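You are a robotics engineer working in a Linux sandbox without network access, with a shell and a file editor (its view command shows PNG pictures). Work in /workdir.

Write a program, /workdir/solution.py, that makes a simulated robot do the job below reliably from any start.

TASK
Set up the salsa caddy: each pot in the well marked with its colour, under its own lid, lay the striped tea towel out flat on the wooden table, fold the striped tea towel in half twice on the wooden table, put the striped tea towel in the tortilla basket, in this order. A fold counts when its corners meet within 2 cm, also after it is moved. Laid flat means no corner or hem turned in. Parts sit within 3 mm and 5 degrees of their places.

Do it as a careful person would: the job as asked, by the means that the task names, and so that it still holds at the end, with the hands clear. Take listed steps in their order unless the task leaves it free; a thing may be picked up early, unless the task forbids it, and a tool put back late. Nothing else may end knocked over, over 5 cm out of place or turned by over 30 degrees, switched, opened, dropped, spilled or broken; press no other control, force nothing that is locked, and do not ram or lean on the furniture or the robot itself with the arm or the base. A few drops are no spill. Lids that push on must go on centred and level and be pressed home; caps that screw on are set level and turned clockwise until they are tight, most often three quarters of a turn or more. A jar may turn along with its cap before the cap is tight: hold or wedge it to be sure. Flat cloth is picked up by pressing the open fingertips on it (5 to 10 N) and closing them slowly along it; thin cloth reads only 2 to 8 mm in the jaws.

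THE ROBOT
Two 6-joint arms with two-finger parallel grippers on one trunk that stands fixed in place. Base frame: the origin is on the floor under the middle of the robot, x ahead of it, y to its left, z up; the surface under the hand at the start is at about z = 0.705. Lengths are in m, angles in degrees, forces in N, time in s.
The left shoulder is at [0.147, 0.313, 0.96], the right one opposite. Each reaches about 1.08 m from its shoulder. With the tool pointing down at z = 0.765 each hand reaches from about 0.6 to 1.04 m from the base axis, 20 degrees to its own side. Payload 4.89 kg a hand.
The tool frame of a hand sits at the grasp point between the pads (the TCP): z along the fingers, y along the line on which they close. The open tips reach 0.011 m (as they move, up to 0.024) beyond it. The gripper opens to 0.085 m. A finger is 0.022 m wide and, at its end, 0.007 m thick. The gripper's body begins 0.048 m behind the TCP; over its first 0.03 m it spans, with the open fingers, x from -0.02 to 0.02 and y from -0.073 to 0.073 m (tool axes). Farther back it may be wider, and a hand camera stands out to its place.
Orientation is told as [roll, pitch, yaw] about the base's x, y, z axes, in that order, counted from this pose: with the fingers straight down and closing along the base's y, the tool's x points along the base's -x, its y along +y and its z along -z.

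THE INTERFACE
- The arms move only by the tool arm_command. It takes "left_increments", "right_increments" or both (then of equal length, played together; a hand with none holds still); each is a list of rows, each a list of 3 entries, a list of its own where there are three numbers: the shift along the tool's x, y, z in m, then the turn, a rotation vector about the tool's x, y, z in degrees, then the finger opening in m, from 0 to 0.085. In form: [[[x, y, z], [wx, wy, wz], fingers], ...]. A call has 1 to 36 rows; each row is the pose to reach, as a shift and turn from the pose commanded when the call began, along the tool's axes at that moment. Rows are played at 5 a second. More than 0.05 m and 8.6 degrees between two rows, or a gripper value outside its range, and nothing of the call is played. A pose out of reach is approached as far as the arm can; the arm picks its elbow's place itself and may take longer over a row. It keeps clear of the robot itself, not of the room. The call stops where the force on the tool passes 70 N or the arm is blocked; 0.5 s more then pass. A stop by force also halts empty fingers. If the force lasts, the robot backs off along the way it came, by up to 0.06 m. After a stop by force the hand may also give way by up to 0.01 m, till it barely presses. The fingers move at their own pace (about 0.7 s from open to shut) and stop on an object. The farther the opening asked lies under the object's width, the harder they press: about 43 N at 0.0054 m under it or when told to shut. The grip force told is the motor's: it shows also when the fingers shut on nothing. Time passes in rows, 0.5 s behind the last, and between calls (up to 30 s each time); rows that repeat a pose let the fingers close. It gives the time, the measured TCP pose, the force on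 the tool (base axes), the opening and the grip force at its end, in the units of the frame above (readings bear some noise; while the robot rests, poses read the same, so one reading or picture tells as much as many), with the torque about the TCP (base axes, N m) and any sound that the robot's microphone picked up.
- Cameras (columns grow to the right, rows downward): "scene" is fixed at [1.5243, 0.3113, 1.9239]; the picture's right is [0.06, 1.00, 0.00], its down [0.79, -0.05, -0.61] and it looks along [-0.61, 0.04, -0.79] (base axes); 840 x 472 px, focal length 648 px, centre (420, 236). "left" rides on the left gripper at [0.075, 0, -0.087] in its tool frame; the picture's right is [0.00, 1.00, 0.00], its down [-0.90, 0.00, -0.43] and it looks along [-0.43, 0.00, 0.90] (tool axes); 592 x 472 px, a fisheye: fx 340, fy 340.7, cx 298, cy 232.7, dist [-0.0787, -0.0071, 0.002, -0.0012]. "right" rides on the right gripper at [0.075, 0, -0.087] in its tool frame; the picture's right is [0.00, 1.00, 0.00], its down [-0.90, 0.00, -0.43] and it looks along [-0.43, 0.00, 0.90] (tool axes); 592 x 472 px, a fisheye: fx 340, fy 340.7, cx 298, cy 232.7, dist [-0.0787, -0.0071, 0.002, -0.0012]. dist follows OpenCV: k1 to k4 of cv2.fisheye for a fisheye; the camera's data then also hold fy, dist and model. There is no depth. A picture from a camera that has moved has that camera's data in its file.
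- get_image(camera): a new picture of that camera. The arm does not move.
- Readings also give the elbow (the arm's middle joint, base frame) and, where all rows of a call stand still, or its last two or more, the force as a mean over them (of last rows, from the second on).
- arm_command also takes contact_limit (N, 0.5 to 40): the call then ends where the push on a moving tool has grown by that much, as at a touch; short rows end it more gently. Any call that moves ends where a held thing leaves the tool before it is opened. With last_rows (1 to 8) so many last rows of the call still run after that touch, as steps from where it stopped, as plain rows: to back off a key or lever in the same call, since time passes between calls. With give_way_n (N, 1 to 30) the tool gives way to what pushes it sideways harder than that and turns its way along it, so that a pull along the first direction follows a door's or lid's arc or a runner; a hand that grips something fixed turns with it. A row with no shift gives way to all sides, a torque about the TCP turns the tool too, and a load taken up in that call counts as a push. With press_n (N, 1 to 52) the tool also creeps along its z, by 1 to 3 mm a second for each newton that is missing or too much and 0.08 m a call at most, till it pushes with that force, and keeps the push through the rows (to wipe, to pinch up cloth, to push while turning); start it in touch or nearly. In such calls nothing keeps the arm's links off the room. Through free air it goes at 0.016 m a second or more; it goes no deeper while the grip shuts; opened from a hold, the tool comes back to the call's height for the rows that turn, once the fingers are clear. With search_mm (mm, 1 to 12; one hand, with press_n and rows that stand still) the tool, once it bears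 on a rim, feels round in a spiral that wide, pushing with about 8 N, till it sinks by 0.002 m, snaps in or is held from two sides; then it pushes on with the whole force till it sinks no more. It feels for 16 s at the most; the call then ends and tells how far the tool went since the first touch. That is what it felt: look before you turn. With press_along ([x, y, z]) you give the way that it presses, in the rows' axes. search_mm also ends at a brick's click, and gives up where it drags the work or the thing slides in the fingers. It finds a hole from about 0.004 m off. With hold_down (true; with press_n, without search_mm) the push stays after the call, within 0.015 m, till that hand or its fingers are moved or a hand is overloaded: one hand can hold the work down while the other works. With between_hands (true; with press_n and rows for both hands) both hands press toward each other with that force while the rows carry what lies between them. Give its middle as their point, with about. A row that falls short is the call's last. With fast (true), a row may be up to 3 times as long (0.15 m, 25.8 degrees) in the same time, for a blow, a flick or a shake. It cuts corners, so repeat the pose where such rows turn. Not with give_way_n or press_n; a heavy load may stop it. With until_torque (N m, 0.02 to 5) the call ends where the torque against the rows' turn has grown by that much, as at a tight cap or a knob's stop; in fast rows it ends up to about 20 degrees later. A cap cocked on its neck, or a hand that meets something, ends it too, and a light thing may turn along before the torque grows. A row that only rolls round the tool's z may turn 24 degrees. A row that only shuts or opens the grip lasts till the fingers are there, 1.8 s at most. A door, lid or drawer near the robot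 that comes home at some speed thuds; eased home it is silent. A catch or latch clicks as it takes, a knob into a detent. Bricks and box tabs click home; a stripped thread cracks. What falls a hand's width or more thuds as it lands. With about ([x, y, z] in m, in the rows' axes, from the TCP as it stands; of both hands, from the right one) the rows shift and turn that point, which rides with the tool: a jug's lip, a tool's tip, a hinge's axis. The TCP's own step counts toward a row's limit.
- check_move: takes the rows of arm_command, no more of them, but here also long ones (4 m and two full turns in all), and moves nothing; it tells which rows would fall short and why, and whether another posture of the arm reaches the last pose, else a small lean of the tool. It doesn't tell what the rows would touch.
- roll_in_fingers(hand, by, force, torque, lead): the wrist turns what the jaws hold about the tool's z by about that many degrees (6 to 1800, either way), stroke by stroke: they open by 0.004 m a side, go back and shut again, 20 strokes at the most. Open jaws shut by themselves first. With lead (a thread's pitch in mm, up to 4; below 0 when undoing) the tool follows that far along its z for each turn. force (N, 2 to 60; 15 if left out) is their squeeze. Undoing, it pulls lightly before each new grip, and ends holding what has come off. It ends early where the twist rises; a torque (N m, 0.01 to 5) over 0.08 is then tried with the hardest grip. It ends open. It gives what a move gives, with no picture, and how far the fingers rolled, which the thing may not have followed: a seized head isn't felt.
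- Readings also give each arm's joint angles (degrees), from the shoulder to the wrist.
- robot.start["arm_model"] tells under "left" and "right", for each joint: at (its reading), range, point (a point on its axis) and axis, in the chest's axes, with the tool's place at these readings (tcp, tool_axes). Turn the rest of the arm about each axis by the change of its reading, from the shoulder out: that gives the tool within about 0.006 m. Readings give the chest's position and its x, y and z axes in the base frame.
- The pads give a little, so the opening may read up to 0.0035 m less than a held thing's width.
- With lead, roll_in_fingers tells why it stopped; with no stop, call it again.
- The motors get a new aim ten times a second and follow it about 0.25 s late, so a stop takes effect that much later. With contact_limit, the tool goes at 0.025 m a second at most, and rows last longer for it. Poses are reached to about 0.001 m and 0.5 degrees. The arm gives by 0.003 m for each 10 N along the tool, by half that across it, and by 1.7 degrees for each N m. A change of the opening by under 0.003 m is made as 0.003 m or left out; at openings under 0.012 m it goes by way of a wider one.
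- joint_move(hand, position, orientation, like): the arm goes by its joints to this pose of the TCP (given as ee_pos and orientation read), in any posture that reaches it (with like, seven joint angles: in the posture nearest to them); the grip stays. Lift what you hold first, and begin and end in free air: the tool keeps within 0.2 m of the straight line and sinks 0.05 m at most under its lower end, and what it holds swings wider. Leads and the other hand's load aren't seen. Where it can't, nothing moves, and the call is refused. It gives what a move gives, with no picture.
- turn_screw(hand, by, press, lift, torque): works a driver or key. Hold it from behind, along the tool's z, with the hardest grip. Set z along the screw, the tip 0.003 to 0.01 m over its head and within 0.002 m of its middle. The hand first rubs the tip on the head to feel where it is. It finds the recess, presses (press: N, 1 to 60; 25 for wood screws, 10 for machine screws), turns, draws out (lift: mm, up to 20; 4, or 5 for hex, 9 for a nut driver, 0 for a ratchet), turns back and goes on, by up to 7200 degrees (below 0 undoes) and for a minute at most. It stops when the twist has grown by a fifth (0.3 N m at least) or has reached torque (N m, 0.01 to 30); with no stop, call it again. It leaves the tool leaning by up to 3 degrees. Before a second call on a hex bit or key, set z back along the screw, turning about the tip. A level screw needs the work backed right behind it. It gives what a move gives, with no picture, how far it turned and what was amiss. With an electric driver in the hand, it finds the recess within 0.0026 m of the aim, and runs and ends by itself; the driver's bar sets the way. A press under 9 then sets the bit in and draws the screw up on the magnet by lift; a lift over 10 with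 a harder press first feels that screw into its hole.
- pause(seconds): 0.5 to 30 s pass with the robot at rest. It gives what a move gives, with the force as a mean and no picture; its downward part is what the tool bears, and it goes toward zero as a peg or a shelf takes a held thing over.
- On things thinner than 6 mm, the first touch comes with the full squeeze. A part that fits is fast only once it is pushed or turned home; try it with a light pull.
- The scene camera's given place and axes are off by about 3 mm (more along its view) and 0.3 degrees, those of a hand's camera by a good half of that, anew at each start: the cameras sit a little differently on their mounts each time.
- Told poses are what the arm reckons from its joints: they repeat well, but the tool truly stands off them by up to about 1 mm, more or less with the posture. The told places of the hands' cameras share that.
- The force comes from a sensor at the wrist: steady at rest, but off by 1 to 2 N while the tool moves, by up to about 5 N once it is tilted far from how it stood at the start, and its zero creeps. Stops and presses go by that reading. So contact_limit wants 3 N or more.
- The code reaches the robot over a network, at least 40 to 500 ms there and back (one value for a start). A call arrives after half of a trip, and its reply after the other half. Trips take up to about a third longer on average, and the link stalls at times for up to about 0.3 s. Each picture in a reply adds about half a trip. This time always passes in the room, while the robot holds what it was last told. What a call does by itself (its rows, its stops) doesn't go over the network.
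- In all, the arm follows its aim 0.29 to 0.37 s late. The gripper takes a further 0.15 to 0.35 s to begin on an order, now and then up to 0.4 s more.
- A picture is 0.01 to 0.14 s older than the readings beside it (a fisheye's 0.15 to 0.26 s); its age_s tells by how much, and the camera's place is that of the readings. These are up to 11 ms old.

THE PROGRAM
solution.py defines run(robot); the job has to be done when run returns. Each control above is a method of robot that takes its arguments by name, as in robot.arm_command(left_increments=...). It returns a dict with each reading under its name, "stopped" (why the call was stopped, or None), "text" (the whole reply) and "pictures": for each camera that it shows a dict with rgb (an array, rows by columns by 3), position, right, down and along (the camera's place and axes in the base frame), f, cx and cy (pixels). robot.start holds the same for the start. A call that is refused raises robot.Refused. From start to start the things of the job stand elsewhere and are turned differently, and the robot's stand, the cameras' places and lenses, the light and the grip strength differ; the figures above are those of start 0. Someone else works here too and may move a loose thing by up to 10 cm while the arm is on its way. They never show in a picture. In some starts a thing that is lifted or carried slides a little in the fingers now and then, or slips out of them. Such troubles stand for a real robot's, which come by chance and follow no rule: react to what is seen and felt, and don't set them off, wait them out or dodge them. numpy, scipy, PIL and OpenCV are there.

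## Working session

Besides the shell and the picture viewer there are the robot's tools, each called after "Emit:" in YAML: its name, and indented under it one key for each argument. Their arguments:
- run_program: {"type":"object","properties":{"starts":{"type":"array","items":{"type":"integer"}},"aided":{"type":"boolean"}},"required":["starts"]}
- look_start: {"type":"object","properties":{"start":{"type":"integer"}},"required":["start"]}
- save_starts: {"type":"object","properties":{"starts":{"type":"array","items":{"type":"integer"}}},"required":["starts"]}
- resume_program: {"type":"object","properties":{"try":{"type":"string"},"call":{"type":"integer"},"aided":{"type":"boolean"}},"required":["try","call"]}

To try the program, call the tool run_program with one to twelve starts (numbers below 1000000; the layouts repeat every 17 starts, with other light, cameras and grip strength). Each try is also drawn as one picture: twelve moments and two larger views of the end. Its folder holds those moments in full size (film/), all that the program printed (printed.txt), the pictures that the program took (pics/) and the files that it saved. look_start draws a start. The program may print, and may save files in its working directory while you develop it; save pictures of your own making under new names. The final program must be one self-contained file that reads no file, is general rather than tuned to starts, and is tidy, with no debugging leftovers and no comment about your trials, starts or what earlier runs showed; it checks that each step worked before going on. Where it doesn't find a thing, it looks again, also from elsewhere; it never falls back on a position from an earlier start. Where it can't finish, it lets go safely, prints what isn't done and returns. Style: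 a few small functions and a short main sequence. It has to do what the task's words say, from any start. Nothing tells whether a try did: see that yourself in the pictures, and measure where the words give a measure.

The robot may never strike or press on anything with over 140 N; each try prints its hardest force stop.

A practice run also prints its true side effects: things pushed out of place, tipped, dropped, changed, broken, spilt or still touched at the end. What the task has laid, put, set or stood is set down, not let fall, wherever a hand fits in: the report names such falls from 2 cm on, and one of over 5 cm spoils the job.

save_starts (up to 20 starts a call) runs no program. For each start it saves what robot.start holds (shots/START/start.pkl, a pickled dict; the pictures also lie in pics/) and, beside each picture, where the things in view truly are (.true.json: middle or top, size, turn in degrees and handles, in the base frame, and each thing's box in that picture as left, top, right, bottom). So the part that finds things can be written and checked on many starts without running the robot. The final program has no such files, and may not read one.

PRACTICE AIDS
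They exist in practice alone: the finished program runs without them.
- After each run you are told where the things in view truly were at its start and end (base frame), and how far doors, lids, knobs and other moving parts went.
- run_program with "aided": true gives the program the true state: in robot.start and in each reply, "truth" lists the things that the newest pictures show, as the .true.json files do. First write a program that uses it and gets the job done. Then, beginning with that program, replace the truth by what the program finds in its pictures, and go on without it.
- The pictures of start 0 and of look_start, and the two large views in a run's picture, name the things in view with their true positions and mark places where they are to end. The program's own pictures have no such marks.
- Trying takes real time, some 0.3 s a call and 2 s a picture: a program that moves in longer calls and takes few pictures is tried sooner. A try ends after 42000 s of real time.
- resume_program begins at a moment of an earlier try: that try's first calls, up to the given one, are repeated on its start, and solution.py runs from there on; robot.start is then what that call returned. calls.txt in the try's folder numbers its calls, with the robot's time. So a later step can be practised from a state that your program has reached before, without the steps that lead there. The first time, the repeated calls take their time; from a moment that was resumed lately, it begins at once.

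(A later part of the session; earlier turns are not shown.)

```bash
cd /workdir && cat src/10_geom.py src/20_arms.py
```

```text
"""Set up the salsa caddy, then spread, fold and stow the striped tea towel."""
from collections import namedtuple
from itertools import permutations, product

import cv2
import numpy as np
from scipy import ndimage
from scipy.optimize import least_squares
from scipy.spatial.transform import Rotation

SIDE = {'left': 1, 'right': -1}
UP = np.array([0.0, 0.0, 1.0])


class GiveUp(Exception):
    """A step cannot be finished."""


# ---------------------------------------------------------------- geometry

def unit(v):
    return np.asarray(v, float) / (np.linalg.norm(v) + 1e-12)


def heading(v):
    return float(np.degrees(np.arctan2(v[1], v[0])))


def ray(angle):
    return np.array([np.cos(np.radians(angle)), np.sin(np.radians(angle))])


def wrap(angle, period=360.0, middle=0.0):
    return (angle - middle + period / 2) % period - period / 2 + middle


def at(xy, z):
    return np.array([xy[0], xy[1], z], float)


def turn(rotation_vector):
    return Rotation.from_rotvec(rotation_vector, degrees=True).as_matrix()


def lean_between(a, b):
    """The shortest turn from one direction to another, as a rotation vector."""
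    return unit(np.cross(a, b)) * np.degrees(np.arctan2(np.linalg.norm(np.cross(a, b)), np.dot(a, b)))


def tool(yaw=0.0, roll=0.0, pitch=0.0):
    """Tool axes for an orientation as the robot tells it."""
    return Rotation.from_euler('xyz', [roll, pitch, yaw], degrees=True).as_matrix() @ np.diag([-1.0, 1.0, -1.0])


def project(picture, points):
    """Pixels (column, row) of points of the base frame."""
    axes = np.array([picture['right'], picture['down'], picture['along']], float)
    local = (np.asarray(points, float) - picture['position']) @ axes.T
    across = np.hypot(local[..., 0], local[..., 1]) + 1e-9
    angle = np.minimum(np.arctan2(across, local[..., 2]), 1.35)
    if picture.get('model') == 'fisheye':
        radius = angle * np.polyval([*picture['dist'][::-1], 1.0], angle ** 2)
    else:
        radius = np.tan(angle)
    return np.stack([picture['cx'] + picture['f'] * radius * local[..., 0] / across,
                     picture['cy'] + picture.get('fy', picture['f']) * radius * local[..., 1] / across], -1)


def onto_level(picture, points, z):
    """Where the lines of sight through some points meet the level z."""
    eye = np.array(picture['position'], float)
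    return eye[:2] + (points[..., :2] - eye[:2]) * ((z - eye[2]) / (points[..., 2:] - eye[2]))


def unhidden(picture, pixels):
    """Which pixels show the room rather than the camera's rim or the open fingers."""
    u, v = pixels[..., 0], pixels[..., 1]
    rows, columns = picture['rgb'].shape[:2]
    inside = (u > 1) & (v > 1) & (u < columns - 2) & (v < rows - 2)
    if picture.get('model') != 'fisheye':
        return inside
    u, v = np.abs(u - picture['cx']), v - picture['cy']
    return inside & (np.hypot(u, v) < 292) & ((v < 34) | ((u < 88) & (v < 170)) | (v < 34 + 0.9 * (u - 160)) & (v < 95))


def sample(picture, points):
    """Colours that a picture shows at a sheet of points, and where it shows any."""
    pixels = project(picture, points).astype(np.float32)
    colours = cv2.remap(picture['rgb'], pixels[..., 0], pixels[..., 1], cv2.INTER_LINEAR)
    return colours.astype(np.float32) + 1, unhidden(picture, pixels)


class Grid:
    """A level raster: rows run along x, columns along y."""

    def __init__(self, x, y, cell):
        self.cell, self.origin = cell, np.array([x[0], y[0]])
        self.xy = np.stack(np.meshgrid(np.arange(*x, cell), np.arange(*y, cell), indexing='ij'), -1)

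    @classmethod
    def around(cls, xy, half, cell):
        return cls((xy[0] - half, xy[0] + half), (xy[1] - half, xy[1] + half), cell)

    def points(self, z):
        return np.dstack([self.xy, np.full(self.xy.shape[:2], z)])

    def read(self, image, xy):
        index = (np.asarray(xy) - self.origin) / self.cell
        return ndimage.map_coordinates(image.astype(np.float32), np.moveaxis(np.atleast_2d(index), -1, 0), order=1)

    def blur(self, image, sigma):
        return ndimage.gaussian_filter(image.astype(np.float32), sigma / self.cell)

    def depth(self, mask):
        """The distance to the mask's border, negative outside it."""
        inside, outside = (cv2.distanceTransform(np.pad(m, 1, constant_values=edge).astype(np.uint8), cv2.DIST_L2, 5)
                           for m, edge in ((mask, False), (~mask, True)))
        return (np.where(inside > 0, inside - 0.5, 0.5 - outside))[1:-1, 1:-1] * self.cell

    def border(self, mask):
        """Points along the mask's outer borders."""
        contours, _ = cv2.findContours(mask.astype(np.uint8), cv2.RETR_EXTERNAL, cv2.CHAIN_APPROX_NONE)
        return self.origin + np.vstack([c[:, 0, ::-1] for c in contours] + [np.zeros((0, 2))]) * self.cell

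    def morph(self, mask, operation, diameter):
        size = int(round(diameter / self.cell)) | 1
        kernel = cv2.getStructuringElement(cv2.MORPH_ELLIPSE, (size, size))
        padded = np.pad(mask.astype(np.uint8), size)
        return cv2.morphologyEx(padded, operation, kernel)[size:-size, size:-size] > 0


def parts(mask):
    labels, count = ndimage.label(mask)
    return [labels == k for k in range(1, count + 1)]


def biggest(mask, weight=None):
    """The connected part of a mask that has the most weight."""
    labels, count = ndimage.label(mask)
    if not count:
        return mask
    return labels == 1 + np.argmax(ndimage.sum(mask if weight is None else weight, labels, range(1, count + 1)))


# ---------------------------------------------------------------- the arms

OPEN = 0.085
To = namedtuple('To', 'position yaw opening lean', defaults=(None, None, None, None))
To.__doc__ = """A waypoint. What is None stays as it is; without a lean the hand leans just enough to reach."""


def lean_to_reach(hand, position):
    """The least outward lean (a rotation vector) that brings a position within the arm's reach."""
    outward = position[:2] - (0.06, 0.42 * SIDE[hand])
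    radius = np.sqrt(max(outward @ outward - 0.134 ** 2, 0))
    for angle in range(0, 61):
        cos, sin = ray(angle)
        if np.hypot(radius - 0.242 * sin - 0.1 * cos, position[2] + 0.242 * cos - 0.1 * sin - 0.96) < 0.8:
            break
    return angle * at(ray(heading(outward) - 90), 0)


class Arms:
    """Plays waypoints on one arm or both and keeps the latest readings."""

    def __init__(self, robot):
        self.robot, self.now, self.aim = robot, dict(robot.start), {}
        for hand in SIDE:
            self.aim[hand] = self.measured(hand, min(self.opening(hand), OPEN))

    def position(self, hand):
        return np.array(self.now[hand + '_ee_pos'], float)

    def force(self, hand):
        return np.array(self.now[hand + '_ft_force'], float)

    def moment(self, hand):
        return np.array(self.now[hand + '_moment'], float)

    def opening(self, hand):
        return self.now[hand + '_opening']

    def axes(self, hand):
        roll, pitch, yaw = self.now[hand + '_orientation']
        return tool(yaw, roll, pitch)

    def measured(self, hand, opening):
        """The pose that the arm must be aiming at, from where it stands and how hard it pushes."""
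        axes = self.axes(hand)
        lean = lean_between(-UP, axes[:, 2])
        push = max(0.0, -self.force(hand) @ axes[:, 2])
        position = self.position(hand) + axes[:, 2] * 0.0003 * push * (push > 2.5)
        return To(position, wrap(heading(turn(-lean) @ -axes[:, 0]), middle=30), opening, lean)

    def rows(self, ways, step):
        """The same number of poses for each hand, so that the hands pass their waypoints together."""
        rows, last = {hand: [] for hand in ways}, {hand: self.aim[hand] for hand in ways}
        for index in range(max(map(len, ways.values()))):
            goals, count = {}, 1
            for hand, way in ways.items():
                goal, old = way[index] if index < len(way) else To(), last[hand]
                if goal.position is not None and goal.lean is None:
                    goal = goal._replace(lean=lean_to_reach(hand, np.asarray(goal.position)))
                goals[hand] = goal = To(*(o if g is None else np.asarray(g, float) for o, g in zip(old, goal)))
                angle = np.hypot(goal.yaw - old.yaw, np.linalg.norm(goal.lean - old.lean))
                count = max(count, int(np.ceil(max(np.linalg.norm(goal.position - old.position) / step, angle / 8))))
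            for hand, goal in goals.items():
                rows[hand] += [To(*(o + (g - o) * k / count for o, g in zip(last[hand], goal)))
                               for k in range(1, count + 1)]
            last = goals
        return rows

    def increments(self, hand, poses):
        start = self.aim[hand]
        back = (turn(start.lean) @ tool(start.yaw)).T
        return [[(back @ (pose.position - start.position)).tolist(),
                 Rotation.from_matrix(back @ turn(pose.lean) @ tool(pose.yaw)).as_rotvec(degrees=True).tolist(),
                 float(np.clip(pose.opening, 0, OPEN))] for pose in poses]

    def move(self, ways, step=0.045, **options):
        """Play {hand: waypoints}; tells why the move stopped early, if it did."""
        rows = self.rows(ways, step)
        for first in range(0, max(map(len, rows.values())), 36):
            part = {hand: poses[first:first + 36] for hand, poses in rows.items()}
            reply = self.robot.arm_command(**{hand + '_increments': self.increments(hand, poses)
                                              for hand, poses in part.items()}, **options)
            self.now.update(reply)
            for hand, poses in part.items():
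                found = self.measured(hand, poses[-1].opening)
                astray = np.linalg.norm(found.position - poses[-1].position) > 0.0025
                self.aim[hand] = found if astray or reply['stopped'] or 'press_n' in options else poses[-1]
            if reply['stopped']:
                return reply['stopped']
        return None

    def toward(self, hand, position):
        """The waypoint that shifts the hand without turning it."""
        return To(position, lean=self.aim[hand].lean)

    def above(self, hand, rise):
        return self.toward(hand, self.aim[hand].position + rise * UP)

    def picture(self, hand):
        reply = self.robot.get_image(camera=hand)
        self.now.update(reply)
        return reply['pictures'][hand]
```

```bash
cd /workdir && cat src/50_see_towel.py
```

```text
# ---------------------------------------------------------------- seeing the towel and its surroundings

LONG, WIDE = 0.44, 0.30
BASKET, BASKET_RIM = np.array([0.214, 0.278]), TABLE + 0.036
Box = namedtuple('Box', 'middle angle size')       # a level rectangle; size is along the angle and across it
Tip = namedtuple('Tip', 'point inward along across flaw')
Tip.__doc__ = """A tip of the outline: its ways into the cloth, and a flaw that is under 1 for a flat corner of the towel."""
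Hem = namedtuple('Hem', 'right left side clean')  # side: 1 if the cloth lies toward the robot; clean: between two corners


def warmth(rgb):
    """About 0 for white, 0.5 to 1 for wood, more for the stripes."""
    return ndimage.gaussian_filter(np.log(rgb[..., 0] / rgb[..., 2]), 0.6)


def corners_of(box):
    return box.middle + (np.array([(-1, -1), (1, -1), (1, 1), (-1, 1)]) * box.size / 2) @ [ray(box.angle), ray(box.angle + 90)]


def find_table_edge(picture):
    """The x at which the bright, warm table top begins."""
    x, y, _ = picture['position']
    grid = Grid((x - 0.135, x + 0.05), (y - 0.2, y + 0.2), 0.001)
    rgb, seen = sample(picture, grid.points(TABLE))
    wood = warmth(rgb) + np.log(rgb[..., 0])
    steps = np.median((wood[6:] - wood[:-6]) * seen[:-6], 1)
    return grid.xy[3 + steps.argmax(), 0, 0] if steps.max() > 0.25 else None


def find_basket(picture, near):
    """The basket's opening, which is yellower than all around it, or None."""
    grid, best = Grid.around((0, 0), 0.3, 0.003), (0.05, None)
    inner, outer = (tuple(np.rint(size[::-1] / grid.cell).astype(int) | 1) for size in (BASKET, BASKET + 0.06))
    for angle in np.arange(-36, 37, 1.5):
        xy = near + grid.xy @ np.array([ray(angle), ray(angle + 90)])
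        rgb, seen = sample(picture, np.dstack([xy, np.full(xy.shape[:2], BASKET_RIM)]))
        yellow = np.log(rgb[..., 1] ** 2 / rgb[..., 0] / rgb[..., 2])
        yellow = np.clip(yellow - np.median(yellow[seen]), -0.05, 0.25) * seen
        score = 2.5 * (cv2.blur(yellow, inner) - cv2.blur(yellow, outer))
        if score.max() > best[0]:
            best = score.max(), Box(xy[np.unravel_index(score.argmax(), score.shape)], angle, BASKET)
    return best[1]


class Cloth:
    """The towel's white bands in one steep picture, with the stripes between them."""

    def __init__(self, picture, grid, z=TABLE + 0.002):
        rgb, seen = sample(picture, grid.points(z))
        self.grid, self.warm = grid, warmth(rgb)
        self.white = self.white_bands(rgb, seen)
        body = ndimage.binary_fill_holes(grid.morph(self.white, cv2.MORPH_CLOSE, 0.022))
        self.mask = body & grid.morph(biggest(grid.morph(body, cv2.MORPH_OPEN, 0.016)), cv2.MORPH_DILATE, 0.014)
        self.points, self.depth = grid.xy[self.mask], grid.depth(self.mask)
        self.area = len(self.points) * grid.cell ** 2
        rows, columns = np.gradient(grid.blur(self.warm, 0.002))
        self.grain = -(rows + 1j * columns) ** 2 * (self.depth > 0.004)      # twice the stripes' direction

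    def white_bands(self, rgb, seen):
        """Grow the surely white up to sharp edges; glare fades softly into the wood and so stays out."""
        grid, blue = self.grid, rgb[..., 2]
        ground = ndimage.grey_closing(self.warm, size=2 * [int(0.07 / grid.cell)])
        sure = seen & (ground - self.warm > 0.5) & (blue > 1.25 * np.median(blue[seen]))
        sure &= biggest(grid.morph(grid.morph(sure, cv2.MORPH_CLOSE, 0.022), cv2.MORPH_OPEN, 0.02))
        if not sure.any():
            return sure
        excess, dim = self.warm - np.median(self.warm[sure]), blue / np.median(blue[sure])
        beside_edge = grid.morph(ndimage.gaussian_gradient_magnitude(self.warm, 1) > 0.07, cv2.MORPH_DILATE, 0.012)
        seeds = np.where(sure & beside_edge & (np.abs(excess) < 0.07), 1, 2 * (~seen | (np.abs(excess - 0.1) > 0.32) | (dim < 0.45)))
        image = np.uint8(np.clip(np.dstack([60 + 200 * excess, 100 * dim, 0 * dim]), 0, 255))
        labels = cv2.watershed(np.pad(image, ((1, 1), (1, 1), (0, 0))), np.pad(seeds.astype(np.int32), 1))[1:-1, 1:-1]
        return (labels == 1) | (labels < 0) & (excess < 0.35)

    def inside(self, xy):
        return self.grid.read(self.depth, xy)

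    def tips(self):
        hull = cv2.approxPolyDP(cv2.convexHull(np.float32(1000 * self.points)), 6, True)[:, 0].astype(float) / 1000
        return [self.tip_at(point) for point in hull]

    def tip_at(self, point):
        """One of the towel's corners has two straight edges that meet squarely, one of them along the stripes."""
        distance = np.linalg.norm(self.grid.xy - point, axis=-1)
        inward, grain = unit(self.grid.xy[self.mask & (distance < 0.05)].mean(0) - point), self.grain[distance < 0.08].sum()
        rim = self.grid.xy[self.mask & (self.depth < self.grid.cell) & (distance > 0.02) & (distance < 0.08)]
        edges = [rim[side * (rim - point) @ ray(heading(inward) + 90) > 0] for side in (1, -1)]
        if min(map(len, edges)) < 15:
            return Tip(point, inward, inward, inward, 9.0)
        ways, normals = np.array([np.linalg.svd(edge - edge.mean(0))[2] for edge in edges]).swapaxes(0, 1)
        apex = np.linalg.lstsq(normals, [edge.mean(0) @ normal for edge, normal in zip(edges, normals)], rcond=None)[0]
        along, across = sorted((way * np.sign(way @ inward) for way in ways), key=lambda way: abs(wrap(2 * heading(way) - np.degrees(np.angle(grain)))))
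        flaw = max(np.linalg.norm(self.points - apex, axis=1).min() / 0.007, abs(along @ across) / 0.25,
                   max(np.std(edge @ normal) for edge, normal in zip(edges, normals)) / 0.0025,
                   abs(wrap(2 * heading(along) - np.degrees(np.angle(grain)))) / 25)
        return Tip(apex if flaw < 2 else point, inward, along, across, flaw)

    def pinch_spot(self, point, angles, margin):
        """The place nearest to a point where both fingertips rest on cloth, and the line along which they close."""
        spots = Grid.around(point, 0.09, 0.002).xy.reshape(-1, 2)
        best = (np.inf, None, None)
        for angle in angles:
            tips = np.array(list(product((-0.0235, 0, 0.0235), (-0.008, 0.008)))) @ [ray(angle), ray(angle + 90)]
            cost = np.linalg.norm(spots - point, axis=1) + 5 * np.maximum(margin - self.inside(spots[:, None] + tips).min(1), 0)
            best = min(best, (cost.min(), spots[cost.argmin()], angle), key=lambda choice: choice[0])
        return best[1:]

    def long_hems(self):
        """The long hems that lie on top and begin at one of the towel's corners, the best first."""
        grain = self.grid.blur(self.grain.real, 0.012) + 1j * self.grid.blur(self.grain.imag, 0.012)
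        hems = []
        for corner, end in permutations(self.tips(), 2):
            line = end.point - corner.point
            length, clean = np.linalg.norm(line), max(corner.flaw, end.flaw) < 1
            if corner.flaw < 2 and LONG - 0.06 < length < LONG + 0.025 and line @ corner.along > 0.985 * length:
                band = corner.point + np.outer(np.linspace(0.1, 0.85, 20), line) + 0.025 * corner.across
                parallel = np.mean((self.grid.read(np.cos(np.angle(grain) - 2 * np.radians(heading(line))), band) > 0.8) & (self.inside(band) > 0))
                right, left = sorted((corner.point, end.point), key=lambda point: point[1])
                if parallel > 0.7:
                    hem = Hem(right, left, np.sign(corner.across @ ray(heading(left - right) + 90)), clean)
                    hems.append((length + parallel / 20 + 0.05 * (4 - corner.flaw - min(end.flaw, 2)), hem))
        return [hem for _, hem in sorted(hems, key=lambda pair: -pair[0])]

    def box(self):
        """The least rectangle around the outline, its first size more along x."""
        middle, size, angle = cv2.minAreaRect(np.float32(1000 * self.points))
        return Box(np.array(middle) / 1000, wrap(angle, 90), np.array(size)[::1 if abs(wrap(angle, 180)) < 45 else -1] / 1000)
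```

```bash
cd /workdir && cat src/60_towel.py
```

```text
# ---------------------------------------------------------------- handling the towel

PINCH, TOUCH = 0.04, TABLE + 0.026          # the opening for a pinch; the TCP's height with the fingertips on the table
OTHER = {'left': 'right', 'right': 'left'}


class Lost(Exception):
    """The towel is not in the fingers as it should be."""


class Towel:
    """Works on the towel in the room between the table's edge, the caddy and the basket."""

    def __init__(self, arms, caddy):
        wells = np.array(list(caddy.wells.values()))
        self.arms, self.holding, self.last_side = arms, set(), 0
        self.edge, self.y = wells[:, 0].mean() - 0.14, wells[:, 1].min() - LONG / 2 - 0.11
        self.far = self.edge + WIDE

    # looking

    def aside(self, hand):
        return To(at((self.edge + 0.12, self.y + 0.42 * SIDE[hand]), 1.08), 0, OPEN)

    def view(self, xy, z=TABLE + 0.455, yaw=0):
        self.arms.move({'left': [To(at(xy, z), yaw, OPEN)], 'right': [self.aside('right')]})
        return self.arms.picture('left')

    def room(self):
        return Grid((self.edge, self.far + 0.02), (self.y - 0.31, self.y + 0.31), 0.002)

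    def look(self):
        for shift in ((0, 0), (0.05, 0.1), (0.05, -0.1)):
            cloth = Cloth(self.view(np.add((self.edge + 0.175, self.y), shift)), self.room())
            if cloth.area > 0.008:
                return cloth
        raise GiveUp('the towel is not to be seen')

    def find_edge(self):
        for shift in (0, -0.08, 0.08):
            edge = find_table_edge(self.view((self.edge + 0.175 + shift, self.y)))
            if edge:
                return edge + 0.004
        raise GiveUp("the table's edge is not to be seen")

    def find_basket(self):
        for shift in ((0, 0), (-0.05, 0.15), (-0.05, -0.15)):
            near = np.add((self.edge + 0.46, self.y + 0.07), shift)
            basket = find_basket(self.view(near - (0.04, 0), TABLE + 0.345), near)
            if basket:
                return basket._replace(middle=basket.middle + 0.006)
        raise GiveUp('the tortilla basket is not to be seen')

    def make_room(self):
        """Square the basket up and ease it back a little if the towel would not fit before it."""
        self.edge, basket, arms = self.find_edge(), self.find_basket(), self.arms
        if corners_of(basket)[:, 0].min() < self.edge + WIDE + 0.065:
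            wall = (BASKET[1] + 0.006) / 2
            grasp = at(basket.middle + wall * ray(basket.angle + 90), TABLE + 0.04)
            goal = at(basket.middle + (np.clip(self.edge + 0.495 - basket.middle[0], 0, 0.035), wall), grasp[2])
            arms.move({'left': [To(grasp + 0.1 * UP, basket.angle, 0.055), To(grasp + 0.035 * UP)]})
            if not arms.move({'left': [To(grasp)]}, step=0.005, contact_limit=5):
                arms.move({'left': [To(opening=0.002)]})
                if 0.003 < arms.opening('left') < 0.02:
                    arms.move({'left': [To(goal, 0)]}, step=0.008)
                arms.move({'left': [To(opening=0.04)]})
            arms.move({'left': [arms.above('left', 0.08)]})
            basket = self.find_basket()
        self.far = min(corners_of(basket)[:, 0].min() - 0.025, self.edge + WIDE + 0.04)

    # taking hold, carrying and letting go

    def holds(self, hand):
        return self.arms.opening(hand) > 0.0004

    def carry(self, ways, step=0.035):
        if self.arms.move(ways, step) or not all(map(self.holds, self.holding)):
            raise Lost

    def pinch(self, spots, draw=0.0, force=6):
        """Gather cloth at {hand: (xy, yaw)}; meanwhile the hands may draw together, to leave the cloth between them be."""
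        arms = self.arms
        self.carry({hand: [To(at(xy, TOUCH + 0.11), yaw, PINCH), To(at(xy, TOUCH + 0.018))] for hand, (xy, yaw) in spots.items()}, 0.045)
        arms.move({hand: [arms.above(hand, -0.022)] for hand in spots}, step=0.005, contact_limit=4)
        arms.move({hand: [To(), To()] for hand in spots}, press_n=force)
        arms.move({hand: [arms.toward(hand, arms.aim[hand].position - draw * SIDE[hand] * at(ray(yaw + 90), 0))._replace(opening=0)]
                   for hand, (_, yaw) in spots.items()}, step=0.004)
        arms.move({hand: [arms.above(hand, 0.03)] for hand in spots}, step=0.015)
        self.holding |= set(filter(self.holds, spots))
        return self.holding >= set(spots)

    def abreast(self, span, *way):
        """Waypoints (x, z) for both hands, side by side."""
        return {hand: [To(at((x, self.y + span / 2 * side), z), 0) for x, z in way] for hand, side in SIDE.items()}

    def stretch(self, x, z, most):
        """Hold the towel up between the hands and part them till it is taut; gives the span."""
        def span():
            return np.linalg.norm(self.arms.position('left') - self.arms.position('right'))
        self.carry(self.abreast(span() - 0.015, (x, z)))
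        self.arms.move(self.abreast(most, (x, z)), step=0.005, contact_limit=3)
        if not all(map(self.holds, SIDE)):
            raise Lost
        return span() - 0.004

    def spread(self, span, *way):
        """Draw the stretched towel down onto the table; the outer fingers stroke the pinched ends flat as they open."""
        arms, x = self.arms, way[-1][0]
        self.carry(self.abreast(span, *way, (x, TOUCH + 0.003)), 0.03)
        arms.move({hand: [To()] + [way[0]._replace(opening=PINCH)] for hand, way in self.abreast(span + PINCH, (x, TOUCH + 0.003)).items()},
                  step=0.004, press_n=3)
        self.rise()

    def rise(self):
        self.arms.move({hand: [self.arms.above(hand, 0.09)] for hand in self.holding})
        self.holding = set()

    def put_down(self):
        """Lay whatever is still held down in the middle of the room and let go."""
        arms = self.arms
        self.holding = set(filter(self.holds, self.holding))
        for hand in set(SIDE) - self.holding:
            arms.move({hand: [To(opening=PINCH), To(at(arms.position(hand), max(arms.position(hand)[2], 0.9))), self.aside(hand)]})
        if self.holding:
            arms.move({hand: [To(at((self.edge + 0.16, self.y + y * SIDE[hand]), z), 0) for y, z in ((0.06, 1.0), (0.17, TOUCH + 0.015))]
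                       for hand in self.holding})
            arms.move({hand: [To(opening=PINCH)] for hand in self.holding})
            self.rise()

    # laying it out flat

    def take_tip(self, cloth, tip, hand, attempt):
        angles = wrap(heading(tip.inward), middle=-90 * SIDE[hand]) + np.array([0, -20, 20])
        xy, angle = cloth.pinch_spot(tip.point, angles, 0.004 + 0.003 * attempt)
        return self.pinch({hand: (xy, np.clip(angle + 90 * SIDE[hand], -110, 110))}, force=6 + attempt)

    def take_tail(self, holder):
        """Let the towel hang from one hand, lay its lowest corner out and take that with the other hand."""
        hand, x, side = OTHER[holder], self.edge + 0.14, SIDE[holder]
        self.carry({holder: [To(at((x, self.y - 0.07 * side), TOUCH + 0.53), 0), To(), To()], hand: [self.aside(hand)]}, 0.045)
        self.carry({holder: [To(at((x, self.y + 0.22 * side), TOUCH + 0.24))]}, 0.03)
        for attempt in range(3):
            self.carry({hand: [To(at((x + 0.04, self.y - 0.1 * side), TABLE + 0.3), 0, OPEN)]}, 0.045)
            cloth = Cloth(self.arms.picture(hand), self.room())
            if cloth.area > 0.003:
                tip = max(cloth.corners(), key=lambda corner: -side * corner.point[1] - corner.angle / 2000)
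                if self.take_tip(cloth, tip, hand, attempt):
                    return
        raise Lost

    def open_up(self, cloth, attempt):
        """Stretch the towel between opposite corners and lay it down, which brings a long hem to the top."""
        tips = sorted(cloth.corners(), key=lambda corner: corner.angle)
        tip = tips[attempt // 2 % 3]
        holder = 'right' if tip.point[1] < cloth.middle()[1] else 'left'
        self.arms.move({OTHER[holder]: [self.aside(OTHER[holder])]})
        if not self.take_tip(cloth, tip, holder, attempt % 2):
            raise Lost
        for swaps_left in (2, 1, 0):
            self.take_tail(holder)
            span = self.stretch(self.edge + 0.2, TOUCH + 0.31, np.hypot(LONG, WIDE) - 0.05)
            print('   SPAN', r3(span))
            if span > LONG - 0.05 or not swaps_left:
                break
            self.arms.move({holder: [To(opening=PINCH)]})
            holder = OTHER[holder]
            self.holding = {holder}
        self.spread(span, (self.edge + 0.38, TOUCH + 0.29), (self.edge + 0.08, TOUCH + 0.025), (self.edge + 0.05, TOUCH + 0.01))
        self.last_side = 0

    def lay_by_hem(self, cloth, right, left, side):
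        """Lift the towel by the ends of a long hem and draw it onto the table again, the same face up."""
        angle = heading(left.point - right.point)
        spots = {hand: (cloth.pinch_spot(corner.point, [angle], 0.004)[0], angle - 90) for hand, corner in (('right', right), ('left', left))}
        if not self.pinch(spots, draw=PINCH / 2):
            raise Lost
        high, self.last_side = TOUCH + WIDE + 0.045, side
        span = self.stretch(self.edge + 0.16, high, LONG - 0.06)
        print('   SPAN', r3(span), side)
        if side > 0:
            start, end = max(self.edge - 0.04, 0.31), self.far - 0.012
            self.spread(span, (start, high), (start, high - 0.1), (end - 0.03, TOUCH + 0.025), (end, TOUCH + 0.01))
        else:
            end = max(self.far - WIDE, self.edge + 0.01) + 0.012
            self.spread(span, (end + WIDE + 0.11, high), (end + 0.03, TOUCH + 0.025), (end, TOUCH + 0.01))

    def flatten(self):
        hem_passes = misses = 0
        for _ in range(14):
            cloth = self.look()
            if lies_flat(cloth):
                return cloth.box()
            hems = sorted(cloth.long_hems(), key=lambda hem: -hem[0] + 0.025 * (hem[3] == self.last_side))
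            print('LOOK', r3(cloth.area / LONG / WIDE), [(r3(h[0]), r3(h[1].point), r3(h[2].point), h[3]) for h in hems])
            try:
                if hems and hem_passes < 5:
                    hem_passes += 1
                    self.lay_by_hem(cloth, *hems[0][1:])
                else:
                    self.open_up(cloth, misses)
                    hem_passes = misses = 0
            except Lost:
                print('LOST')
                misses += 1
                self.put_down()
        raise GiveUp('the towel does not lie flat')

    # folding and stowing

    def trail(self, ends, way, length, floor=TOUCH, run_up=0.07):
        """Let the towel hang from its pinched fold, lay it down behind the hands, and push the fold over on leaving."""
        arms, high = self.arms, floor + length + 0.03
        self.carry({hand: [To(at(arms.position(hand), high))] for hand in ends}, 0.025)
        self.carry({hand: [To(at(xy - (length + run_up) * way, high), yaw), To(), To(), To()] for hand, (xy, yaw) in ends.items()}, 0.025)
        self.carry({hand: [To(at(xy - 0.025 * way, floor + 0.025)), To(at(xy, floor + 0.008))] for hand, (xy, _) in ends.items()}, 0.02)
        arms.move({hand: [To(opening=0.02)] for hand in ends})
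        arms.move({hand: [arms.toward(hand, at(xy + 0.035 * way, floor + 0.008))] for hand, (xy, _) in ends.items()}, step=0.012)
        self.rise()

    def fold_lengthwise(self, box):
        half = box.size[1] / 2 - 0.025
        if not self.pinch({hand: (box.middle + side * half * ray(box.angle + 90), box.angle + 90 * side) for hand, side in SIDE.items()}):
            raise Lost
        self.trail({hand: (np.array([self.edge + 0.1, self.y + side * half]), 90 * side) for hand, side in SIDE.items()}, ray(180), WIDE / 2)

    def fold_across(self, box):
        if not self.pinch({'left': (box.middle, box.angle)}, force=8):
            raise Lost
        self.trail({'left': (np.array([self.edge + 0.17, self.y + 0.12]), 0)}, ray(90), LONG / 2)

    def stow(self, box, basket):
        if not self.pinch({'left': (box.middle + (box.size[1] / 2 - 0.035) * ray(box.angle + 90), box.angle)}, force=8):
            raise Lost
        way = ray(basket.angle + 90)
        self.trail({'left': (basket.middle + 0.065 * way, basket.angle)}, way, LONG / 2, TOUCH + 0.004, 0.03)
```

```bash
cd /workdir && cat src/30_ware.py src/40_salsa.py
```

```text
# ---------------------------------------------------------------- seeing the caddy, pots and lids

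TABLE = 0.705
COLOURS = ('red', 'yellow', 'green')
CADDY_TOP, WELL_SPACING, LABEL_TO_WELL = TABLE + 0.024, 0.07, 0.0425
SEAT = {'pot': TABLE + 0.036, 'lid': TABLE + 0.068}                # height of the middle when in place
OUTER = {'pot': ((-0.024, 0.0265), (0.024, 0.027)),                 # rings: (height above the middle, radius)
         'seated pot': ((-0.012, 0.0267), (0.024, 0.027)),
         'lid': ((-0.0145, 0.0228), (-0.0078, 0.027), (-0.0068, 0.027), (0.0145, 0.0075)),
         'seated lid': ((-0.044, 0.0267), (-0.0068, 0.027), (0.0145, 0.0075))}
INNER = {'pot': ((0.024, 0.0235),), 'seated pot': ((0.024, 0.0235),), 'well': ((0.0, 0.0272),)}
AROUND = ray(np.arange(0, 360, 6)).T
Ware = namedtuple('Ware', 'kind colour middle axis')
Caddy = namedtuple('Caddy', 'wells across')


def tint(rgb, colour):
    """How strongly pixels show a colour; about 0 for wood and white, 0.3 and more for the glazes."""
    r, g, b = np.moveaxis(ndimage.gaussian_filter(rgb, (0.7, 0.7, 0)), -1, 0)
    strength = {'red': r - g - 1.5 * np.abs(g - b), 'green': 1.3 * np.minimum(g - r, g - b),
                'yellow': g - b - np.maximum(0.8 * (r - g), 3 * (g - r))}[colour]
    return np.clip(strength / (np.maximum(r, g) + 12), 0, 0.4)


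def label_score(strength):
    """Where a raster of 2 mm cells shows a label: coloured at both ends, plain before it and behind the ends."""
    patch = cv2.blur(strength, (5, 7))
    ends = patch - np.maximum(np.roll(patch, -7, 0), np.roll(cv2.blur(strength, (25, 5)), 7, 0))
    return (np.roll(ends, 10, 1) + np.roll(ends, -10, 1)) / 2 - np.abs(np.roll(ends, 10, 1) - np.roll(ends, -10, 1)) / 4


def find_caddy(picture, near, half):
    """The middle of each colour's well and the direction from its label to it, from the row of labels."""
    grid, best = Grid.around((0, 0), half, 0.002), (0.08, None)
    for angle in range(-36, 37, 4):
        xy = near + grid.xy @ np.array([ray(angle), ray(angle + 90)])
        rgb, seen = sample(picture, np.dstack([xy, np.full(xy.shape[:2], CADDY_TOP)]))
        bars = [label_score(tint(rgb, colour) * seen) for colour in COLOURS]
        for places in permutations((-1, 0, 1)):
            score = np.cbrt(np.prod([np.roll(bar, -35 * place, 1).clip(0) for bar, place in zip(bars, places)], 0))
            if score.max() > best[0]:
                middle = xy[np.unravel_index(score.argmax(), score.shape)] + LABEL_TO_WELL * ray(angle)
                wells = middle + WELL_SPACING * np.outer(places, ray(angle + 90))
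                best = score.max(), Caddy(dict(zip(COLOURS, wells)), ray(angle))
    return best[1]


def contour(picture, ware, rings):
    """For each direction, the farthest point that some of a thing's rings cover on the table's level."""
    circle = np.c_[AROUND, np.zeros(len(AROUND))] @ turn(lean_between(UP, ware.axis)).T
    points = onto_level(picture, np.vstack([ware.middle + height * ware.axis + radius * circle for height, radius in rings]), TABLE)
    return points[np.argmax(points @ AROUND.T, 0)]


def find_edges(picture, points, reach, colour=None):
    """Along each direction from a contour, where a colour (or else the dark) ends, and whether it does."""
    step = 0.5 * np.linalg.norm(at(points.mean(0), TABLE) - picture['position']) / picture['f']
    offsets = step * np.arange(-int(reach / step) - 6, int(reach / step) + 7)
    xy = points[:, None] + offsets[:, None] * AROUND[:, None]
    rgb = sample(picture, np.dstack([xy, np.full(xy.shape[:2], TABLE)]))[0]
    if colour:
        strength = tint(rgb, colour)
        strength = np.clip((strength - np.median(strength[:, -1]) - 0.02) / 0.1, 0, 1)
        score = np.linalg.norm(rgb[:, 3:-7] - rgb[:, 7:-3], axis=-1) * (strength[:, :-10] - strength[:, 10:])
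    else:
        score = 100 * np.log(rgb[:, 7:-3].sum(-1) / rgb[:, 3:-7].sum(-1))
    return xy[np.arange(len(xy)), 5 + score.argmax(1)], score.max(1) > 8


def fit(ware, picture, shift=(0.01, 0.01, 0.005), tilt=20.0, reaches=(0.014, 0.009, 0.005, 0.0025)):
    """The pose that suits a picture best, and the share of its contours that the picture confirms."""
    basis = turn(lean_between(UP, ware.axis))
    shapes = [(rings, colour) for rings, colour in ((OUTER.get(ware.kind), ware.colour), (INNER.get(ware.kind), None)) if rings]

    def posed(x):
        return ware._replace(middle=ware.middle + x[:3] * shift, axis=basis @ turn([x[3] * tilt, x[4] * tilt, 0]) @ UP)

    def misses(x):
        return np.concatenate([np.sum((xy - contour(picture, posed(x), rings)) * AROUND, 1)[found]
                               for (rings, _), (xy, found) in zip(shapes, edges)])

    x = np.zeros(5)
    for reach in reaches:
        edges = [find_edges(picture, contour(picture, posed(x), rings), reach, colour) for rings, colour in shapes]
        x = least_squares(lambda y: np.r_[np.arctan(misses(y - 1) * 3 / reach), y - 1], x + 1, max_nfev=15, xtol=1e-3).x - 1
    return posed(x), np.sum(np.abs(misses(x)) < 0.0012) / len(AROUND) / len(shapes)


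def hollow(brightness):
    dark, bright = np.percentile(brightness, (5, 85))
    return dark < 0.65 * bright


def fit_resting(ware, picture):
    """Like fit, but a thing counts as upright unless a tilt suits the picture clearly better."""
    upright, tilted = fit(ware, picture, tilt=0), fit(ware, picture)
    return tilted if tilted[1] > upright[1] + 0.04 else upright


def find_ware(picture, near, half, kind, colour, caddy):
    """The pot or lid of a colour about a place, or None."""
    grid, z = Grid.around(near, half, 0.002), TABLE + {'pot': 0.031, 'lid': 0.022}[kind]
    rgb, seen = sample(picture, grid.points(z))
    strength = tint(rgb, colour) * seen
    label = grid.xy - onto_level(picture, at(caddy.wells[colour] - LABEL_TO_WELL * caddy.across, CADDY_TOP), z)
    strength[(np.abs(label @ caddy.across) < 0.012) & (np.linalg.norm(label, axis=-1) < 0.03)] = 0
    score = grid.blur(strength, 0.013) - grid.blur(np.minimum(strength, 0.2), 0.05)
    found = [(None, 0.5)]
    for _ in range(3):
        if score.max() < 0.1:
            break
        distance = np.linalg.norm(grid.xy - grid.xy[np.unravel_index(score.argmax(), score.shape)], axis=-1)
        body = biggest((distance < 0.055) & (strength > 0.6 * np.percentile(strength[distance < 0.02], 70)), distance < 0.02)
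        if hollow(rgb.max(-1)[body]) == (kind == 'pot'):
            middle = at(grid.xy[body].mean(0), z)
            raised = at(onto_level(picture, middle, SEAT[kind]), SEAT[kind])
            on_caddy = min(np.linalg.norm(raised[:2] - well) for well in caddy.wells.values()) < 0.025
            found.append(fit_resting(Ware(kind, colour, raised if on_caddy else middle, UP), picture))
        score[(distance < 0.04) | body] = 0
    return max(found, key=lambda pair: pair[1])[0]


def shown_in_place(picture, caddy, kind, colour):
    """Whether a picture shows the open pot, or the pot under its lid, in the well of its colour."""
    seat = at(caddy.wells[colour], SEAT[kind])
    ware, share = fit(Ware('seated ' + kind, colour, seat, UP), picture, (0.004, 0.004, 0.004), 0, (0.009, 0.005, 0.003))
    top = at(ware.middle, SEAT['lid'] - 0.008) + np.arange(0.01, 0.026, 0.001)[:, None, None] * np.c_[AROUND, 0 * AROUND[:, 0]]
    print('   shown', kind, colour, r3(ware.middle - seat), r3(share, 2), hollow(sample(picture, top)[0].max(-1)))
    return (share > 0.42 and np.linalg.norm(ware.middle[:2] - seat[:2]) < 0.006
            and hollow(sample(picture, top)[0].max(-1)) == (kind == 'pot'))


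# ---------------------------------------------------------------- setting up the caddy

Grip = namedtuple('Grip', 'height before shut width carry foot')
GRIPS = {'pot': Grip(height=0.021, before=OPEN, shut=0.048, width=0.0535, carry=TABLE + 0.125, foot=0.012),
         'lid': Grip(height=0.026, before=0.05, shut=0.008, width=0.016, carry=TABLE + 0.135, foot=0.0065)}
SPOTS = ((0, 0), (0.12, 0), (0, -0.2), (0, 0.2), (-0.12, 0), (0.25, -0.15), (0.25, 0.15))


class Salsa:
    """The left hand puts the pots into their wells and the lids onto their pots."""

    def __init__(self, arms):
        self.arms, self.caddy, self.seated = arms, None, set()

    def move(self, *way, **options):
        return self.arms.move({'left': way}, **options)

    def look(self, xy, z=TABLE + 0.345):
        self.move(To(at(xy + (0.105, 0), z), 0))
        return self.arms.picture('left')

    def survey(self):
        """Find the caddy afresh; gives the picture."""
        near = np.mean(list(self.caddy.wells.values()), 0) if self.caddy else np.array([0.5, 0.55])
        for spot in SPOTS:
            picture = self.look(near + spot)
            self.caddy = find_caddy(picture, near + spot, 0.26)
            if self.caddy:
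                middle = np.mean(list(self.caddy.wells.values()), 0)
                return picture if np.linalg.norm(middle - near - spot) < 0.04 else self.survey()
        raise GiveUp('the salsa caddy is not to be seen')

    def search(self, picture, kind, colour):
        """Find a loose pot or lid, and the yaw that keeps the fingers farthest from the other things."""
        near = np.mean(list(self.caddy.wells.values()), 0)
        for spot in SPOTS:
            picture = self.look(near + spot) if any(spot) else picture
            ware = find_ware(picture, near + spot + (0.1, 0), 0.3, kind, colour, self.caddy)
            if ware:
                others = [find_ware(picture, ware.middle, 0.14, 'pot', other, self.caddy) for other in COLOURS
                          if (kind, colour) != ('pot', other)]
                return ware, free_yaw(ware, [other.middle[:2] for other in others if other])
        raise GiveUp(f'the {colour} {kind} is not to be seen')

    def pick(self, ware, yaw):
        """Look closely, take the thing along its axis and lift it; tells whether it is held."""
        grip = GRIPS[ware.kind]
        self.move(To(at(ware.middle, ware.middle[2] + 0.125), yaw, OPEN))
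        ware = find_ware(self.arms.picture('left'), ware.middle, 0.07, ware.kind, ware.colour, self.caddy)
        if not ware:
            return False
        grasp = ware.middle + grip.height * ware.axis
        self.move(To(grasp + 0.045 * ware.axis, yaw, grip.before, lean_between(UP, ware.axis)))
        if not self.move(self.arms.toward('left', grasp), step=0.005, contact_limit=6):
            self.move(To(opening=grip.shut))
        if abs(self.arms.opening('left') - grip.width) > 0.004 or self.arms.aim['left'].opening > grip.width:
            self.withdraw(grip.before)
            return False
        return not self.move(self.arms.above('left', 0.02), To(at(grasp, grip.carry)), step=0.03)

    def withdraw(self, opening):
        self.move(To(opening=opening))
        self.move(self.arms.above('left', 0.07), To(opening=OPEN))

    def aim(self, kind, colour):
        """See the held thing and its place in one picture; gives the waypoint that would seat it."""
        arms, grip = self.arms, GRIPS[kind]
        yaw = heading(self.caddy.across) + np.copysign(90, arms.aim['left'].yaw)
        well = self.caddy.wells[colour]
        if self.move(To(at(well + 0.075 * ray(yaw), grip.carry), yaw), step=0.03):
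            return None
        picture, tcp = arms.picture('left'), arms.position('left')
        held, _ = fit(Ware(kind, colour, tcp - grip.height * UP, UP), picture, (0.004, 0.004, 0.005), 8, (0.02, 0.012, 0.007, 0.004))
        place = Ware('well', None, at(well, CADDY_TOP), UP) if kind == 'pot' else Ware('seated pot', colour, at(well, SEAT['pot']), UP)
        seen, share = fit(place, picture, (0.005, 0.005, 0.005), 0, (0.012, 0.008, 0.005, 0.003))
        print('   aim', r3(held.middle - tcp, 4), r3(held.axis), r3(seen.middle - place.middle, 4), r3(share, 2))
        if share < 0.65:
            return None
        lean = lean_between(held.axis, UP) * (held.axis[2] < np.cos(np.radians(2)))
        return To(at(well, SEAT[kind]) + seen.middle - place.middle - turn(lean) @ (held.middle - tcp), yaw, None, lean)

    def insert(self, goal, kind):
        """Lower the held thing and press it home; where it lands on the rim, step away from the point that bears."""
        arms, foot, seat = self.arms, GRIPS[kind].foot, goal.position
        self.move(goal._replace(position=at(seat, arms.position('left')[2])), goal._replace(position=seat + (foot + 0.005) * UP), step=0.025)
        for _ in range(8):
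            self.move(arms.toward('left', seat - 0.005 * UP), step=0.002, contact_limit=4)
            touch, force, moment = arms.position('left'), arms.force('left'), arms.moment('left')
            self.move(arms.above('left', -0.003), To())
            push, torque = arms.force('left') - force, arms.moment('left') - moment
            print('   insert', r3(touch - goal.position, 4), r3(push, 1), r3(torque))
            if not self.holds(kind):
                return False
            if touch[2] - seat[2] < foot / 2 - 0.0002 and push[2] > 2:
                return True
            if push[2] > 2:
                seat = at(touch - 0.0008 * unit(np.cross(UP, torque) - 0.045 * push * (1, 1, 0)), seat[2])
                self.move(arms.above('left', 0.006), arms.toward('left', at(seat, touch[2] + 0.002)), step=0.006)
        self.move(To(at(seat, GRIPS[kind].carry)))
        return False

    def holds(self, kind):
        return abs(self.arms.opening('left') - GRIPS[kind].width) < 0.004

    def place(self, kind, colour):
        for attempt in range(4):
            if attempt:
                self.survey()
            goal = self.aim(kind, colour)
            if goal and self.holds(kind) and self.insert(goal, kind):
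                self.seated.add((kind, colour))
                break
            if not self.holds(kind):
                break
        else:
            raise GiveUp(f'the {colour} {kind} does not go into its place')
        self.withdraw(GRIPS[kind].width + 0.016)

    def set_up(self):
        for _ in range(12):
            picture = self.survey()
            for colour in COLOURS:
                kind = 'lid' if ('lid', colour) in self.seated else 'pot'
                if (kind, colour) in self.seated and not shown_in_place(picture, self.caddy, kind, colour):
                    self.seated.discard((kind, colour))
            missing = [thing for thing in product(SEAT, COLOURS) if thing not in self.seated]
            print('MISSING', missing)
            if not missing:
                return
            if self.pick(*self.search(picture, *missing[0])):
                self.place(*missing[0])
        raise GiveUp('the salsa caddy is not set up')


def free_yaw(ware, obstacles):
    """The yaw at which the open fingers keep clear of obstacles and close along the thing's tilt, if any."""
    def merit(yaw):
        fingers = ware.middle[:2] + np.outer((0.048, -0.048), ray(yaw + 90))
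        room = min([0.06] + [np.linalg.norm(fingers - xy, axis=1).min() for xy in obstacles])
        return room + 0.03 * abs(ware.axis[:2] @ ray(yaw + 90)) - 0.00001 * abs(yaw)
    return max(range(-90, 91, 15), key=merit)
```

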